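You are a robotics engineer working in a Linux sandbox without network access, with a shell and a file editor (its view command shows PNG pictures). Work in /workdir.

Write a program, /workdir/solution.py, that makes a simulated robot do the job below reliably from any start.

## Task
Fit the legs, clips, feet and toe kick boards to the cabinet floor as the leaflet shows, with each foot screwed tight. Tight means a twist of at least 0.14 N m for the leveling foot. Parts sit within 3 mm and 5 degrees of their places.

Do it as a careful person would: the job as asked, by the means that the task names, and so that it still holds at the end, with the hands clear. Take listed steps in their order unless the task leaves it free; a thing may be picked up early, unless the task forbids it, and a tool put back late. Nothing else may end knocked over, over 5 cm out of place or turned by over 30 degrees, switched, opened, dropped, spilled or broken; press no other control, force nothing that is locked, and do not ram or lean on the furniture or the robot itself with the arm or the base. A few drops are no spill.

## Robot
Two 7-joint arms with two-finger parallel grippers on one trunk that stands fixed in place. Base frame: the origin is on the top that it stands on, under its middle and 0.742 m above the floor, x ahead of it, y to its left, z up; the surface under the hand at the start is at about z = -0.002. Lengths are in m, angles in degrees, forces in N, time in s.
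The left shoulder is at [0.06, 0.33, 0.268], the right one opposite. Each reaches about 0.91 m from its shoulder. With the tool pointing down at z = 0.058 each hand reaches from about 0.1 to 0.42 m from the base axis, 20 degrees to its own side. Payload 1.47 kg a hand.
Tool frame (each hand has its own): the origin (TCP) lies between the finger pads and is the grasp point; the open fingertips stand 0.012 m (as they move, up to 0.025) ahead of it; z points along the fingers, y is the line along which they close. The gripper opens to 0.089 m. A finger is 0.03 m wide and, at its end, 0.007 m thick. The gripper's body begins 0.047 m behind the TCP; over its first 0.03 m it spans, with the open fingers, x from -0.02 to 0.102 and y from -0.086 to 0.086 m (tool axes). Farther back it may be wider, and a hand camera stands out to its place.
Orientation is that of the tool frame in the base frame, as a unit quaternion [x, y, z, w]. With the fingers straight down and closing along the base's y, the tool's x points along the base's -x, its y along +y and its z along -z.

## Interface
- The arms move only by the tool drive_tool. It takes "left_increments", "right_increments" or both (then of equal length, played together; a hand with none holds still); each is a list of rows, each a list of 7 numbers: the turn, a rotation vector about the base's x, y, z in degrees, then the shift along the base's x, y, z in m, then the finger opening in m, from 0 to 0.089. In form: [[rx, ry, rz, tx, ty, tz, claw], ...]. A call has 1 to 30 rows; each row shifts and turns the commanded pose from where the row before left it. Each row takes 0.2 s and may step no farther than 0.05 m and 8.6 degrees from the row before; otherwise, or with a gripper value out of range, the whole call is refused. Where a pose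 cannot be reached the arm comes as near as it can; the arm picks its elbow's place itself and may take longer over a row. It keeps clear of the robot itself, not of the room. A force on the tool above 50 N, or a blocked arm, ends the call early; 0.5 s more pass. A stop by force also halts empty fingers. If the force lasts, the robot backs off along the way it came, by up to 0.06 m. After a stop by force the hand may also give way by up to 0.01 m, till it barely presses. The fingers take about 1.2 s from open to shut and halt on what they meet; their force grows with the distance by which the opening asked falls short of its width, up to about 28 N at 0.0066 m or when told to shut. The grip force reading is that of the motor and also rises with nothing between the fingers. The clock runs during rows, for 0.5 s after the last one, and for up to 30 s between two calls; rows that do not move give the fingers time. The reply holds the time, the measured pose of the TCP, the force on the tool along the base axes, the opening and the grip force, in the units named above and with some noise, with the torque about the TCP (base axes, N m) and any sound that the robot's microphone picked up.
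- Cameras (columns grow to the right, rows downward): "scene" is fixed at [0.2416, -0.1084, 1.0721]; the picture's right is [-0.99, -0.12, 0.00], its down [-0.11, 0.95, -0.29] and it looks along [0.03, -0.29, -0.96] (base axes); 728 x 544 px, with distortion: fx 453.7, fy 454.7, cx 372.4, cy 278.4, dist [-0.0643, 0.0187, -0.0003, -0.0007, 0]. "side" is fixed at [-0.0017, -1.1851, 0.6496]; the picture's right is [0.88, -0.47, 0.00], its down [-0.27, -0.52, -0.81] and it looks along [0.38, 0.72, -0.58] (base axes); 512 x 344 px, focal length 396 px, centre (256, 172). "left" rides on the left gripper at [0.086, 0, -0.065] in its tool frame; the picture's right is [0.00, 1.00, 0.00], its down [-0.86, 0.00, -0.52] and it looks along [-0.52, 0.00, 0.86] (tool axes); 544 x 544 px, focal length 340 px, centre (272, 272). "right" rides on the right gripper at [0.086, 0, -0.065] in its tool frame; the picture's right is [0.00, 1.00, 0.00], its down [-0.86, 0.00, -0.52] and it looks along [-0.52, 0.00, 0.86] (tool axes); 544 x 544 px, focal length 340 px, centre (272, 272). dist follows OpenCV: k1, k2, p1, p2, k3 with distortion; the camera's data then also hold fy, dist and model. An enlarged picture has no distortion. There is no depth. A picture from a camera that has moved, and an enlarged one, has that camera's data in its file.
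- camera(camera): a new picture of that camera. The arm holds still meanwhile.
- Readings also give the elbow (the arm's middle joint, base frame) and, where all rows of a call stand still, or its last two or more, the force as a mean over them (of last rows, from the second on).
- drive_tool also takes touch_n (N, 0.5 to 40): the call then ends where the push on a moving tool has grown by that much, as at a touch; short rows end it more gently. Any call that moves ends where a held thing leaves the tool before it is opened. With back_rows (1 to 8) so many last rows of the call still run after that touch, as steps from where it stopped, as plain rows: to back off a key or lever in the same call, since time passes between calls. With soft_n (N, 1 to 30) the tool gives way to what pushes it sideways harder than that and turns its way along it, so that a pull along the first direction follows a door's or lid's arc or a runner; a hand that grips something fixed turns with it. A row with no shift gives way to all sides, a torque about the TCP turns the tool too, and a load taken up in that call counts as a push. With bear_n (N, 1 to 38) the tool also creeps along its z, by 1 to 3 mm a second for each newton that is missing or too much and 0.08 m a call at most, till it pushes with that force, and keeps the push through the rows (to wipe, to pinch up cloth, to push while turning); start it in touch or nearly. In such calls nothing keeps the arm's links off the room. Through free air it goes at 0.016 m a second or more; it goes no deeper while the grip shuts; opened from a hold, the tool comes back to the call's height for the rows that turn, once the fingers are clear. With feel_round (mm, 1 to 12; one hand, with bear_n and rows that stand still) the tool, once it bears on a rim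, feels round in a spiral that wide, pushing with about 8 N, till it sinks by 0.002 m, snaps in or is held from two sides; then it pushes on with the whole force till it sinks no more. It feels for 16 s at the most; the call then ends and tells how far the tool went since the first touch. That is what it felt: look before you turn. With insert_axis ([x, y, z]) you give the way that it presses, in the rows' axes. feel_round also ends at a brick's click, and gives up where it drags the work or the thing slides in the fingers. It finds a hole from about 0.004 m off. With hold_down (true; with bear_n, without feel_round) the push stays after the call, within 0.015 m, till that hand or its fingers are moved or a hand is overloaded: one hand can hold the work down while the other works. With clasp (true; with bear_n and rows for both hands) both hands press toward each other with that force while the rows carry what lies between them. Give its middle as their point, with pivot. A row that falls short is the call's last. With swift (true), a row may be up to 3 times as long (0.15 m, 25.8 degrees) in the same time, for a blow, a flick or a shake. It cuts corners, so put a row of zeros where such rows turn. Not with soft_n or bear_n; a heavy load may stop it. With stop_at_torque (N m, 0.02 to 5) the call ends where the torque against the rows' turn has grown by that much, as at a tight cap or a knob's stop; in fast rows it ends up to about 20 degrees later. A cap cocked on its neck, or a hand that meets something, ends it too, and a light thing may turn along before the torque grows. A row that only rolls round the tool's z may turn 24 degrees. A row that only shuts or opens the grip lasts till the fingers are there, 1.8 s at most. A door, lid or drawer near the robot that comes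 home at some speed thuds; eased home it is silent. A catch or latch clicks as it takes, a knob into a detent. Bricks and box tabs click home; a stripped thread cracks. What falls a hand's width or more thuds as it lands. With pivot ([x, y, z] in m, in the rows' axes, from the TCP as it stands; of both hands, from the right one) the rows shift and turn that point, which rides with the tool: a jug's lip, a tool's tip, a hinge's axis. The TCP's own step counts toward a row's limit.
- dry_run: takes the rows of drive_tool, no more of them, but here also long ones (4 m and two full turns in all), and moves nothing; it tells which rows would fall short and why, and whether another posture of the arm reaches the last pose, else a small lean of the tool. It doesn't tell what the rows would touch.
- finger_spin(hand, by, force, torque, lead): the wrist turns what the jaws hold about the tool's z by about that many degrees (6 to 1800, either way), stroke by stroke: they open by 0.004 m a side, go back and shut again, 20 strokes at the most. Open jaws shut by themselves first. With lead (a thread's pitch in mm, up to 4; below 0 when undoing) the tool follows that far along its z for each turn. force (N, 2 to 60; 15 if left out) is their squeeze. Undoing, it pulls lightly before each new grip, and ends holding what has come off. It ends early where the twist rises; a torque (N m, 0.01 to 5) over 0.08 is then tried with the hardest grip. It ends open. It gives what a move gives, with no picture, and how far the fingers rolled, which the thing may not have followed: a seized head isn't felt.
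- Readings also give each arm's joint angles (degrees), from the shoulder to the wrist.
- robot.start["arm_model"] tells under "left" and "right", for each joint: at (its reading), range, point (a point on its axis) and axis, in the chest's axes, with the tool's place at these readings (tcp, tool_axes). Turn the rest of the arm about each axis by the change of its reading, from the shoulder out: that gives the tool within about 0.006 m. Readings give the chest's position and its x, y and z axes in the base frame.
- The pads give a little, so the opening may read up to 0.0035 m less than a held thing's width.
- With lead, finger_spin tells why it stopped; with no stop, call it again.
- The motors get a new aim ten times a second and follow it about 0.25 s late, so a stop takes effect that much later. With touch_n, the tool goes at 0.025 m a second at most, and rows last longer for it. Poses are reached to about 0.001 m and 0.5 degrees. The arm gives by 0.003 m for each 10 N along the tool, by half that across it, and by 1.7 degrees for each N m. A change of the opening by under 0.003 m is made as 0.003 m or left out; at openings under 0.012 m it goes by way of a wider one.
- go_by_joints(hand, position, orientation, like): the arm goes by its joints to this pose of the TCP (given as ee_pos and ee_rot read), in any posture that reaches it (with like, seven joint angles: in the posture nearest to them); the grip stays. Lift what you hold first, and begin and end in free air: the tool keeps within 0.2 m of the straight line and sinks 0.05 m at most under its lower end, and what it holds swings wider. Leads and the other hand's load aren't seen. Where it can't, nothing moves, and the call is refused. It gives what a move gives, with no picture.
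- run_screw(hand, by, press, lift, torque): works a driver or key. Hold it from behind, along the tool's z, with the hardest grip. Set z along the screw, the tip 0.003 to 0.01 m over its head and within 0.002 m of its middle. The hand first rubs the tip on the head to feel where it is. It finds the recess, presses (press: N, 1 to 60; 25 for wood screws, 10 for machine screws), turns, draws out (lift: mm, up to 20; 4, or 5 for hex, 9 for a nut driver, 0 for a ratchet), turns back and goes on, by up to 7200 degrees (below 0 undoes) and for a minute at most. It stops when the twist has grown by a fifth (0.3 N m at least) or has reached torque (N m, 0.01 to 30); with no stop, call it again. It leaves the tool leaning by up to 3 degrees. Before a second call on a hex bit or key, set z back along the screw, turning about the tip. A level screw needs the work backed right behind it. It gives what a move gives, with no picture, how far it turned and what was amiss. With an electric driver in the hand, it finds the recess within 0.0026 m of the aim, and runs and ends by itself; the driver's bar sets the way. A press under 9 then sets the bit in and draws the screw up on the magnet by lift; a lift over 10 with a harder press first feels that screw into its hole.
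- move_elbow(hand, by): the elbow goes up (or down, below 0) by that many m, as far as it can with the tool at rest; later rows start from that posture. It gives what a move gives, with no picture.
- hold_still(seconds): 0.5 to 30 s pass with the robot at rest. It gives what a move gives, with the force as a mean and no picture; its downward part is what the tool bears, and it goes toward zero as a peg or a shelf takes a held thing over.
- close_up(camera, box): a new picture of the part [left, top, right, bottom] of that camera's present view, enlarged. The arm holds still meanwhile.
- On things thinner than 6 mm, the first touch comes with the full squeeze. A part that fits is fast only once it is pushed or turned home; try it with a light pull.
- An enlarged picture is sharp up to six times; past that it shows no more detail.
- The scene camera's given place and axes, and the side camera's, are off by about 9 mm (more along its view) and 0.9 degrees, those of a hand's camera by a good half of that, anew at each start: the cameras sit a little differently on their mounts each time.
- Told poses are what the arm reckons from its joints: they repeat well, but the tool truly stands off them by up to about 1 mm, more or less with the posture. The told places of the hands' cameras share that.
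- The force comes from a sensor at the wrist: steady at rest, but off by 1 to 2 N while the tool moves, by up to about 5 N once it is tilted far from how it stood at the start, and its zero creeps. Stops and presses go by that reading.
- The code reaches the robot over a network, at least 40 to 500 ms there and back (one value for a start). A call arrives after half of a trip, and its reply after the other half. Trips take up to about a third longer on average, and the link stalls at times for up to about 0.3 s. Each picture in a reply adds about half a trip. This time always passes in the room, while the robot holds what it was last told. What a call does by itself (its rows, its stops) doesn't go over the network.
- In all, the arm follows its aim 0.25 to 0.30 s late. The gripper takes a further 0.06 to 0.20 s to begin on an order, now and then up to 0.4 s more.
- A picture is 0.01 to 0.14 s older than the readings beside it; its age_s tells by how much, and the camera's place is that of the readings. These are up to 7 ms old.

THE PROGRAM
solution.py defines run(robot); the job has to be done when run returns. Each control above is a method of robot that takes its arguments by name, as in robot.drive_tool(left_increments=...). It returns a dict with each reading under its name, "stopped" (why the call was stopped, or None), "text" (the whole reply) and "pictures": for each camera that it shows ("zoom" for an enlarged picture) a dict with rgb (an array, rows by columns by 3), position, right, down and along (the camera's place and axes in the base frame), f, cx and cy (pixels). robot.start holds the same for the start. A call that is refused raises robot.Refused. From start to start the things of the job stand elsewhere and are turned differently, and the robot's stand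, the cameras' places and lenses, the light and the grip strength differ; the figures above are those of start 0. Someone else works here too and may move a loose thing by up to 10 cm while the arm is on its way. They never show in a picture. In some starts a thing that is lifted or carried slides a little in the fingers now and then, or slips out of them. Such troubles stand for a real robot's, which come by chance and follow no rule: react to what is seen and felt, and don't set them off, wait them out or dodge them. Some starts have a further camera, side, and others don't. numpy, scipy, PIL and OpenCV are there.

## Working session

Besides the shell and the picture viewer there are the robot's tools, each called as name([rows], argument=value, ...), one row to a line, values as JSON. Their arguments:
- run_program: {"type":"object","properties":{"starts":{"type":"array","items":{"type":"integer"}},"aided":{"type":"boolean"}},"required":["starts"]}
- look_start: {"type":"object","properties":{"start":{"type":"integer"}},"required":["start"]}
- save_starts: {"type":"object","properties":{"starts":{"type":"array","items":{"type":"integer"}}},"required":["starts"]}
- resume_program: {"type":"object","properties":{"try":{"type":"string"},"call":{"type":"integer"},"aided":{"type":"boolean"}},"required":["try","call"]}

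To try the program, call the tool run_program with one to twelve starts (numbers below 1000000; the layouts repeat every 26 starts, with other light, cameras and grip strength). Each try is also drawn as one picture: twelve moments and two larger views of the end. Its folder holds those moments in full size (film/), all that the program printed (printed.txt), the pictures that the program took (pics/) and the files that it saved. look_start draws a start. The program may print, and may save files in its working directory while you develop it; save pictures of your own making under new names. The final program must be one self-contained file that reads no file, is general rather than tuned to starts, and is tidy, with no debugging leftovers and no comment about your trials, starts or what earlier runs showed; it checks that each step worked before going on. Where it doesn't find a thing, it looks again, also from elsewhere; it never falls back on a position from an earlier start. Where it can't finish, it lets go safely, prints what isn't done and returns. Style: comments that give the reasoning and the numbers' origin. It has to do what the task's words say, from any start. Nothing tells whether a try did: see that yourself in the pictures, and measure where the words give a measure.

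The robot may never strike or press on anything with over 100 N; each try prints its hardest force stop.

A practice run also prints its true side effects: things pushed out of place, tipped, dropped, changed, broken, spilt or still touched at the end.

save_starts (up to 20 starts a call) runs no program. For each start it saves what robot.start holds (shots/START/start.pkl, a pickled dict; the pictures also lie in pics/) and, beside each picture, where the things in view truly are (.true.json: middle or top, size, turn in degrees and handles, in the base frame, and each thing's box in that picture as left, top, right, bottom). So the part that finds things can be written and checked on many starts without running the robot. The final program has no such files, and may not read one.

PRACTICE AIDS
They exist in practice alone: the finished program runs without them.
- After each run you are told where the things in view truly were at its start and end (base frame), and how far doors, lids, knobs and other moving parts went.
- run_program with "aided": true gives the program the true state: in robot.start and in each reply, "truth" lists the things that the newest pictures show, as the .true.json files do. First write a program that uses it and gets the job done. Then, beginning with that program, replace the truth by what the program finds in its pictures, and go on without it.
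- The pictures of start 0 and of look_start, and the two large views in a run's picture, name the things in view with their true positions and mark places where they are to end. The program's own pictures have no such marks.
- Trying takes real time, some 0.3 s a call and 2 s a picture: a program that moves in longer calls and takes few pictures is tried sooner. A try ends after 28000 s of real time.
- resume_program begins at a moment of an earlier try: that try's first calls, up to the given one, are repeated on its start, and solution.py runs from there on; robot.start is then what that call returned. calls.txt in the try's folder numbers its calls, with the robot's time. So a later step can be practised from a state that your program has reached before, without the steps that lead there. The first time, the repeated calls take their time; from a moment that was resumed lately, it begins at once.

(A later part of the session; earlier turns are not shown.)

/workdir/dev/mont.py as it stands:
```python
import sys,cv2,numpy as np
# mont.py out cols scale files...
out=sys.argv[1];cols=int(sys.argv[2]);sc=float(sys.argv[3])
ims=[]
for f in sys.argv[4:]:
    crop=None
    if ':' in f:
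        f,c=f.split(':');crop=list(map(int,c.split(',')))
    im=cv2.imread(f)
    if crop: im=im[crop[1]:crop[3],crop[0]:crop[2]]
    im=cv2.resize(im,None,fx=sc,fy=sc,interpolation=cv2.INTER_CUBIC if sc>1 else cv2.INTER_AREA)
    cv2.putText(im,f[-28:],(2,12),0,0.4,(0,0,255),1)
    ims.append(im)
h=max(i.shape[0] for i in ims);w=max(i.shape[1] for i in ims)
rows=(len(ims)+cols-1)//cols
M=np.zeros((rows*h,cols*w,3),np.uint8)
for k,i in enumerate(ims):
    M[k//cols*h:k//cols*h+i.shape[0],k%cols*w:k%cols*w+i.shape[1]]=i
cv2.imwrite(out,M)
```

View /workdir/v/a.png

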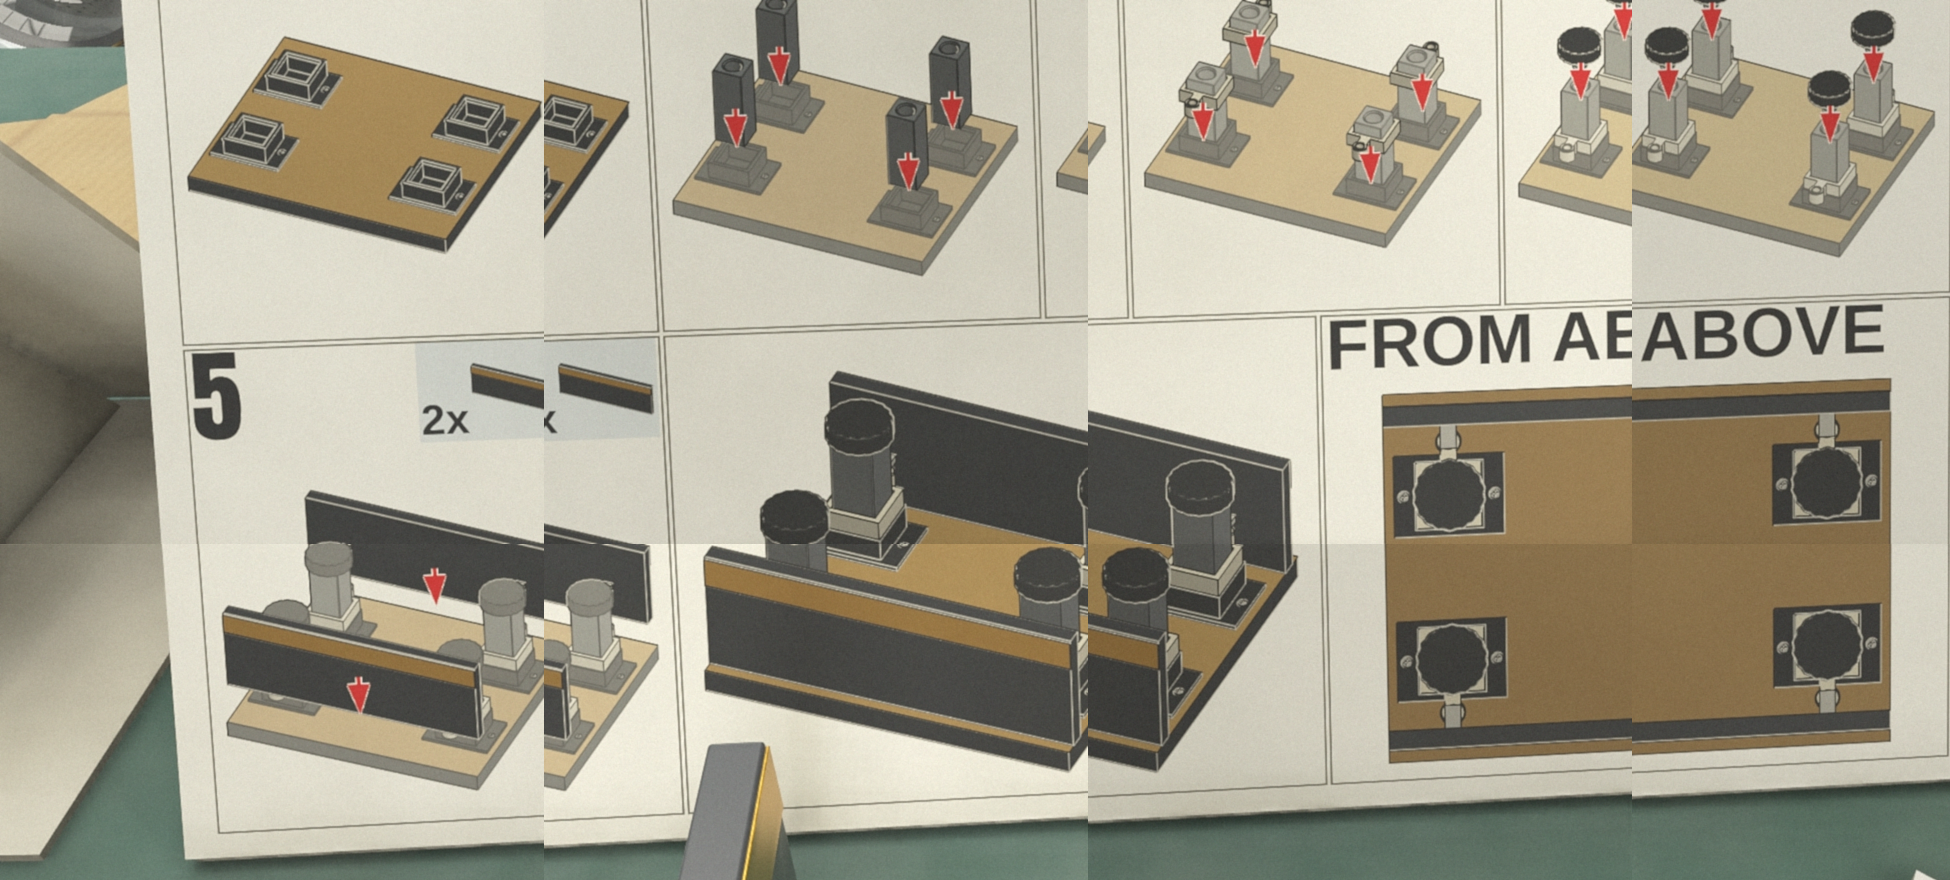

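```bash
cd /workdir; grep -h -o '{"name": "[a-z ]*\(stand\|holder\|tile\)"[^}]*}' shots/*/pics/*.true.json | sort -u | cut -c1-200 | head -8
cat > dev/lib0.py <<'E'
import numpy as np, pickle, time
from scipy.spatial.transform import Rotation as Rot
DOWN=Rot.from_quat([0,1,0,0])
CP=np.array([0.086,0,-0.065]); CA=np.array([-0.5176,0,0.8556]); CD=np.array([-0.8556,0,-0.5176]); CR=np.array([0,1.,0])
class B:
    def __init__(s,robot):
        s.robot=robot; s.r=robot.start; s.log=[]; s.n=0; s.w={'left':0.089,'right':0.089}
    def pose(s,h): return np.array(s.r[h+'_ee_pos']),Rot.from_quat(s.r[h+'_ee_rot'])
    def call(s,name,**k):
        t=time.time(); r=getattr(s.robot,name)(**k); s.n+=1
        if 'left_ee_pos' in r: s.r=r
        s.log.append((s.n,name,k,{a:b for a,b in r.items() if a!='pictures'},{a:b for a,b in s.r.items() if a!='pictures'},time.time()-t))
        pickle.dump(s.log,open('log.pkl','wb'))
        return r
    def move(s,h,p,R=None,w=None,step=0.04,hold=0,**k):
        p0,R0=s.pose(h)
        if w is not None: s.w[h]=w
        d=np.array(p)-p0; rv=(R*R0.inv()).as_rotvec(degrees=True) if R is not None else np.zeros(3)
        n=int(max(1,np.ceil(np.linalg.norm(d)/step),np.ceil(np.linalg.norm(rv)/8)))
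        r=s.call('drive_tool',**{h+'_increments':[list(rv/n)+list(d/n)+[s.w[h]]]*n+[[0]*6+[s.w[h]]]*hold},**k)
        s.show(h,r); return r
    def show(s,h,r):
        ex=[l for l in r['text'].split('\n') if not l.startswith(('left_','right_','chest','time_s','left joints allow','right joints allow'))]
        print(s.n,r['time_s'],h,r[h+'_ee_pos'],r[h+'_joint angles'],'F',r[h+'_force'],'T',r[h+'_torque'],r[h+'_gripper_width'],r[h+'_gripper_force'],r['stopped'],ex)
    def zoom(s,h,t,size):
        p,R=s.pose(h); v=R.inv().apply(np.array(t)-p)-CP
        z=v@CA; u=272+340*(v@CR)/z; w=272+340*(v@CD)/z; a=max(45,340*size/z/2)
        a=min(a,272);u=np.clip(u,a,544-a);w=np.clip(w,a,544-a)
        r=s.call('close_up',camera=h,box=[int(u-a),int(w-a),int(u-a)+int(2*a),int(w-a)+int(2*a)]); print(s.n,'zoom',t); return r
    def view(s,h,t,yaw,elev,dist,size):
        # camera looks along azimuth yaw, elev degrees below horizontal; target 12 deg above centre
        R=Rot.from_euler('z',yaw,degrees=True)*Rot.from_euler('y',elev-58.8-12,degrees=True)*DOWN
        d=Rot.from_euler('z',yaw,degrees=True).apply([np.cos(np.radians(elev)),0,-np.sin(np.radians(elev))])
        p=np.array(t)-dist*d-R.apply(CP)
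        s.move(h,p,R,hold=2); return s.zoom(h,t,size)
E
cat > solution.py <<'E'
import sys; sys.path.insert(0,'/workdir/dev')
from lib0 import *
def run(robot):
    b=B(robot)
    b.move('left',[0.35,0.25,0.35])
    clip=[0.259,-0.791,0.005]; foot=[0.233,-0.709,0.016]
    b.view('right',clip,-60,90,0.22,0.08)
    b.zoom('right',foot,0.07)
    b.view('right',clip,-30,40,0.25,0.08)
    b.view('right',foot,0,30,0.28,0.08)
    b.move('right',[0.1,-0.7,0.3],DOWN)
    b.move('right',[0.3,-0.6,0.3],DOWN)
    b.view('right',[0.32,-0.337,0.018],0,90,0.33,0.3)
    b.view('right',[0.37,-0.432,0.03],0,90,0.24,0.09)
    b.view('right',[0.37,-0.432,0.03],-45,50,0.28,0.09)
    b.view('right',[0.434,-0.52,0.05],-90,35,0.30,0.12)
    b.zoom('right',[0.434,-0.52,0.04],0.05)
    b.zoom('right',[0.339,-0.53,0.05],0.32)
    b.zoom('right',[0.37,-0.432,0.03],0.09)
    b.view('right',[0.339,-0.52,0.09],-90,90,0.25,0.3)
    b.view('right',[0.434,-0.52,0.09],-90,90,0.2,0.05)
    b.view('right',[0.434,-0.52,0.05],0,55,0.3,0.12)
    b.zoom('right',[0.33,-0.62,0.02],0.3)
    b.move('right',[0.35,-0.55,0.35],DOWN)
    leg=[0.297,0.017,0.05]
    b.view('left',leg,-60,45,0.28,0.11)
    b.view('left',leg,-60,90,0.22,0.05)
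    b.call('camera',camera='side')
    b.move('left',[0.35,0.1,0.3],Rot.from_euler('z',-90,degrees=True)*Rot.from_euler('y',-55,degrees=True)*DOWN)
    b.move('right',[0.40,-0.33,0.2],DOWN)
    b.call('camera',camera='left')
    b.zoom('left',[0.38,-0.33,0.28],0.3)
    b.move('right',[0.40,-0.33,0.2],Rot.from_euler('z',90,degrees=True)*DOWN)
    b.zoom('left',[0.40,-0.33,0.28],0.3)
    b.move('right',[0.40,-0.33,0.2],w=0.044,hold=6)
    b.zoom('left',[0.40,-0.33,0.28],0.3)
    b.call('camera',camera='right')
    b.move('right',[0.40,-0.33,0.2],w=0.012,hold=6)
    b.zoom('left',[0.40,-0.33,0.28],0.3)
    b.call('camera',camera='right')
    b.move('right',[0.40,-0.33,0.2],Rot.from_euler('z',0,degrees=True)*DOWN)
    b.move('right',[0.40,-0.33,0.2],Rot.from_euler('z',-90,degrees=True)*DOWN)
    b.zoom('left',[0.40,-0.33,0.28],0.3)
    b.move('left',[0.3,0.15,0.25],Rot.from_euler('z',-140,degrees=True)*Rot.from_euler('y',-45,degrees=True)*DOWN)
    b.call('camera',camera='left')
E
```

```text
{"name": "board stand", "centre": [0.32, 0.095, 0.007], "size": [0.15, 0.044, 0.017], "yaw": 7.0, "tilt": 0, "foot_top_z": [-0.002, 0.015], "box": [210, 344, 274, 425]}
{"name": "board stand", "centre": [0.32, 0.095, 0.007], "size": [0.15, 0.044, 0.017], "yaw": 7.0, "tilt": 0, "foot_top_z": [-0.002, 0.015], "box": [334, 156, 362, 174]}
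{"name": "board stand", "centre": [0.32, 0.095, 0.007], "size": [0.15, 0.044, 0.017], "yaw": 7.0, "tilt": 0, "foot_top_z": [-0.002, 0.015], "box": [408, 0, 450, 178]}
{"name": "board stand", "centre": [0.32, 0.095, 0.007], "size": [0.15, 0.044, 0.017], "yaw": 7.0, "tilt": 0, "foot_top_z": [-0.002, 0.015]}
{"name": "board stand", "centre": [0.326, -0.004, 0.004], "size": [0.15, 0.044, 0.017], "yaw": 7.0, "tilt": 0, "foot_top_z": [-0.005, 0.012], "box": [254, 185, 280, 258]}
{"name": "board stand", "centre": [0.326, -0.004, 0.004], "size": [0.15, 0.044, 0.017], "yaw": 7.0, "tilt": 0, "foot_top_z": [-0.005, 0.012], "box": [314, 0, 374, 187]}
{"name": "board stand", "centre": [0.326, -0.004, 0.004], "size": [0.15, 0.044, 0.017], "yaw": 7.0, "tilt": 0, "foot_top_z": [-0.005, 0.012], "box": [331, 156, 369, 190]}
{"name": "board stand", "centre": [0.326, -0.004, 0.004], "size": [0.15, 0.044, 0.017], "yaw": 7.0, "tilt": 0, "foot_top_z": [-0.005, 0.012]}
```

run_program(starts=[0], aided=true)

```text
start 0: the program ran to its end; ended at 60 s after 51 calls; force stops 0; side effects: kick board0 is still touched; picture: runs/004_start0/film.png
truly, at the start (base frame, m): cabinet floor middle [0.32, -0.337, 0.018], turned -90.0 degrees; cabinet leg middle [0.086, -0.201, 0.041], turned 29.0 degrees; toe kick clip middle [0.363, -0.825, 0.005], turned -104.0 degrees; cabinet leg middle [0.314, -0.07, 0.041], turned -90.0 degrees; toe kick clip middle [0.144, -0.527, 0.005], turned 143.0 degrees; cabinet leg middle [0.297, 0.017, 0.041], turned 16.0 degrees; toe kick clip middle [0.259, -0.791, 0.005], turned -30.0 degrees; cabinet leg middle [0.156, -0.091, 0.041], turned 37.0 degrees; toe kick clip middle [0.454, -0.785, 0.005], turned -35.0 degrees; toe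 kick board middle [0.328, -0.154, 0.048], turned -176.0 degrees; toe kick board middle [0.339, -0.53, 0.048], turned 3.0 degrees; leveling foot middle [0.197, -0.609, 0.02], turned -153.0 degrees; leveling foot middle [0.105, -0.663, 0.016], turned 11.0 degrees; leveling foot middle [0.233, -0.709, 0.016], turned -85.0 degrees; leveling foot middle [0.366, -0.72, 0.016], turned -25.0 degrees; leaflet middle [0.588, -0.132, 0.131], turned 91.0 degrees
truly, at the end (base frame, m): cabinet floor middle [0.32, -0.337, 0.018], turned -90.0 degrees; cabinet leg middle [0.086, -0.201, 0.041], turned 29.0 degrees; toe kick clip middle [0.363, -0.825, 0.005], turned -104.0 degrees; cabinet leg middle [0.314, -0.07, 0.041], turned -90.0 degrees; toe kick clip middle [0.144, -0.527, 0.005], turned 143.0 degrees; cabinet leg middle [0.297, 0.017, 0.041], turned 16.0 degrees; toe kick clip middle [0.259, -0.791, 0.005], turned -30.0 degrees; cabinet leg middle [0.156, -0.091, 0.041], turned 37.0 degrees; toe kick clip middle [0.454, -0.785, 0.005], turned -35.0 degrees; toe kick board middle [0.335, -0.155, 0.053], turned -175.0 degrees; toe kick board middle [0.339, -0.53, 0.048], turned 3.0 degrees; leveling foot middle [0.197, -0.609, 0.02], turned -153.0 degrees; leveling foot middle [0.105, -0.663, 0.016], turned 11.0 degrees; leveling foot middle [0.233, -0.709, 0.016], turned -85.0 degrees; leveling foot middle [0.366, -0.72, 0.016], turned -25.0 degrees; board stand middle [0.327, -0.147, 0.007], turned 4.0 degrees
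75.7, 123.9, 85.2] F [0.2, 0.0, 0.0] T [0.01, 0.03, 0.0] 0.0888 0.1 None []
27 zoom [0.434, -0.52, 0.05]
28 zoom [0.33, -0.62, 0.02]
29 32.3 right [0.3498, -0.5504, 0.3509] [-150.7, -80.3, 43.0, 110.9, 58.2, 127.8, 83.0] F [0.1, 0.0, -0.1] T [0.01, 0.02, 0.0] 0.0888 0.0 None []
30 35.9 left [0.2509, 0.0971, 0.2271] [72.6, -62.7, -25.9, 167.9, -27.5, 48.1, -170.9] F [0.3, -0.1, 0.1] T [0.02, 0.03, 0.0] 0.0888 0.0 None []
31 zoom [0.297, 0.017, 0.05]
32 38.5 left [0.3272, -0.0345, 0.1801] [175.6, -35.9, -106.7, 102.8, -30.4, 88.2, -161.7] F [-0.3, 0.4, 0.1] T [-0.06, -0.04, 0.0] 0.0888 0.1 None []
33 zoom [0.297, 0.017, 0.05]
35 41.0 left [0.3448, 0.0733, 0.2787] [125.3, -115.8, -52.8, 145.5, -74.2, 90.3, -175.3] F [-0.3, 0.1, 0.2] T [0.01, -0.03, 0.01] 0.0888 0.1 None ['left hand out of reach, approached as far as the arm can: row 9 (row 9: joint 2, 7 at its end (1 is at the shoulder); short by 0.016 m and 7.0 degrees)']
36 43.8 right [0.4001, -0.3301, 0.1999] [-101.5, -98.5, 55.5, 136.5, 69.5, 119.5, 119.2] F [0.3, 0.0, -0.1] T [0.0, 0.05, 0.0] 0.0888 0.0 None []
38 zoom [0.38, -0.33, 0.28]
39 47.0 right [0.4004, -0.3305, 0.2] [-93.3, -85.9, 59.6, 137.5, 63.7, 106.6, 34.0] F [0.2, 0.1, 0.1] T [-0.01, 0.04, 0.0] 0.0888 0.0 None []
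40 zoom [0.4, -0.33, 0.28]
41 49.9 right [0.4002, -0.3297, 0.1998] [-93.1, -86.0, 59.6, 137.6, 63.8, 106.6, 34.3] F [0.1, 0.0, -0.1] T [0.01, 0.01, 0.0] 0.0435 0.1 None []
42 zoom [0.4, -0.33, 0.28]
44 52.6 right [0.3993, -0.3306, 0.1997] [-93.1, -85.9, 59.6, 137.7, 63.6, 106.6, 34.1] F [0.0, 0.1, -0.1] T [0.0, 0.0, 0.0] 0.0117 0.0 None []
45 zoom [0.4, -0.33, 0.28]
47 56.5 right [0.4007, -0.3302, 0.2002] [-101.2, -98.6, 55.4, 136.7, 69.5, 119.2, 119.2] F [0.2, 0.1, -0.1] T [-0.01, 0.02, 0.0] 0.0117 0.0 None []
48 58.9 right [0.3995, -0.33, 0.2012] [-117.1, -115.9, 44.1, 135.3, 76.9, 139.7, 175.8] F [0.2, 0.4, 0.2] T [-0.06, 0.03, -0.01] 0.0117 0.1 None ['right hand out of reach, approached as far as the arm can: row 9 (row 9: joint 2, 7 at its end (1 is at the shoulder); short by 0.001 m and 5.0 degrees)', 'the right upper arm leant on something, up to 9 N']
49 zoom [0.4, -0.33, 0.28]
50 59.8 left [0.3435, 0.073, 0.2785] [125.3, -115.5, -52.8, 145.6, -74.1, 90.2, -175.1] F [0.0, 0.2, 0.0] T [-0.02, 0.0, 0.0] 0.0888 0.1 None ['left hand out of reach, approached as far as the arm can: row 1 (row 1: joint 2, 7 at its end (1 is at the shoulder); short by 0.013 m and 8.0 degrees)', 'the right upper arm leant on something, up to 8 N']
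```

```bash
cd /workdir; ls runs; ls runs/*4_start0/pics/*.png | xargs -n1 basename | tr '\n' ' '; cut -c1-200 runs/*4_start0/printed.txt | grep -v zoom | sed 's/ F .*None//' 
```

```text
003_start0
004_start0
000_left.png 000_right.png 000_scene.png 000_side.png 004_zoom.png 005_zoom.png 007_zoom.png 009_zoom.png 014_zoom.png 017_zoom.png 019_zoom.png 022_zoom.png 023_zoom.png 024_zoom.png 025_zoom.png 027_zoom.png 029_zoom.png 032_zoom.png 033_zoom.png 037_zoom.png 039_zoom.png 040_side.png 044_left.png 045_zoom.png 048_zoom.png 050_zoom.png 051_right.png 054_zoom.png 055_right.png 059_zoom.png 061_left.png 1 3.2 left [0.351, 0.2498, 0.3501] [25.0, -34.4, -6.6, 127.5, -4.0, 86.7, -160.2] []
2 6.0 right [0.2891, -0.843, 0.1352] [-65.5, 39.3, 0.3, 74.6, -1.6, 85.2, 175.1] []
5 8.8 right [0.1854, -0.7482, 0.1534] [-75.6, -9.2, -3.6, 146.9, 48.8, 30.0, 90.4] []
7 10.7 right [0.0983, -0.7093, 0.163] [-83.3, -4.4, -21.3, 138.3, 42.6, 65.0, 50.5] []
9 12.6 right [0.0999, -0.6996, 0.3004] [-85.2, -20.8, 1.4, 125.8, 0.1, 75.1, 96.1] []
10 15.2 right [0.2997, -0.6009, 0.2992] [-74.7, -24.9, 21.5, 127.5, 9.4, 76.0, 122.5] []
11 17.6 right [0.3793, -0.3366, 0.2589] [-64.9, -26.4, 54.3, 123.9, 15.8, 91.6, 160.6] []
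13 19.4 right [0.4298, -0.4319, 0.1806] [-79.5, 4.4, 67.8, 121.2, -8.0, 76.3, 172.2] []
15 22.3 right [0.3361, -0.3859, 0.2087] [-58.1, -69.8, 45.5, 159.8, 41.5, 69.7, 173.9] ["right hand out of reach, approached as far as the arm ca
17 23.1 right [0.3358, -0.3863, 0.2085] [-58.1, -69.9, 45.5, 159.8, 41.4, 69.6, 173.9] ["right hand out of reach, approached as far as the arm 
22 26.0 right [0.3387, -0.5803, 0.2496] [-151.8, -63.2, 66.8, 114.4, 54.3, 117.0, 175.2] []
24 27.4 right [0.4141, -0.5793, 0.2094] [-170.8, -100.5, 51.0, 106.0, 88.2, 149.4, 175.4] ['right hand out of reach, approached as far as the ar
26 30.8 right [0.3626, -0.5197, 0.2564] [-139.0, -94.3, 46.1, 138.1, 75.7, 123.9, 85.2] []
29 32.3 right [0.3498, -0.5504, 0.3509] [-150.7, -80.3, 43.0, 110.9, 58.2, 127.8, 83.0] []
30 35.9 left [0.2509, 0.0971, 0.2271] [72.6, -62.7, -25.9, 167.9, -27.5, 48.1, -170.9] []
32 38.5 left [0.3272, -0.0345, 0.1801] [175.6, -35.9, -106.7, 102.8, -30.4, 88.2, -161.7] []
35 41.0 left [0.3448, 0.0733, 0.2787] [125.3, -115.8, -52.8, 145.5, -74.2, 90.3, -175.3] ['left hand out of reach, approached as far as the arm
36 43.8 right [0.4001, -0.3301, 0.1999] [-101.5, -98.5, 55.5, 136.5, 69.5, 119.5, 119.2] []
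39 47.0 right [0.4004, -0.3305, 0.2] [-93.3, -85.9, 59.6, 137.5, 63.7, 106.6, 34.0] []
41 49.9 right [0.4002, -0.3297, 0.1998] [-93.1, -86.0, 59.6, 137.6, 63.8, 106.6, 34.3] []
44 52.6 right [0.3993, -0.3306, 0.1997] [-93.1, -85.9, 59.6, 137.7, 63.6, 106.6, 34.1] []
47 56.5 right [0.4007, -0.3302, 0.2002] [-101.2, -98.6, 55.4, 136.7, 69.5, 119.2, 119.2] []
48 58.9 right [0.3995, -0.33, 0.2012] [-117.1, -115.9, 44.1, 135.3, 76.9, 139.7, 175.8] ['right hand out of reach, approached as far as the arm
50 59.8 left [0.3435, 0.073, 0.2785] [125.3, -115.5, -52.8, 145.6, -74.1, 90.2, -175.1] ['left hand out of reach, approached as far as the arm can
```

```bash
cd /workdir/runs/004_start0/pics; python3 /workdir/dev/mont.py /workdir/v/a.jpg 3 1 {004,005,007,009,014,017,019,022,023}_zoom.png;  python3 /workdir/dev/mont.py /workdir/v/b.jpg 3 1 {024,025,027,029,032,033,037,039}_zoom.png 040_side.png; python3 /workdir/dev/mont.py /workdir/v/c.jpg 3 1 044_left.png 045_zoom.png 048_zoom.png 050_zoom.png 051_right.png 054_zoom.png 055_right.png 059_zoom.png 061_left.png; head -20 ../calls.txt
```

```text
1 3.2 s drive_tool
2 6.0 s drive_tool
3 6.0 s close_up
4 6.1 s close_up
5 8.8 s drive_tool
6 8.8 s close_up
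7 10.7 s drive_tool
8 10.8 s close_up
9 12.6 s drive_tool
10 15.2 s drive_tool
11 17.6 s drive_tool
12 17.6 s close_up
13 19.4 s drive_tool
14 19.5 s close_up
15 22.3 s drive_tool
16 22.3 s close_up
17 23.1 s drive_tool
18 23.2 s close_up
19 23.3 s close_up
20 23.4 s close_up
```

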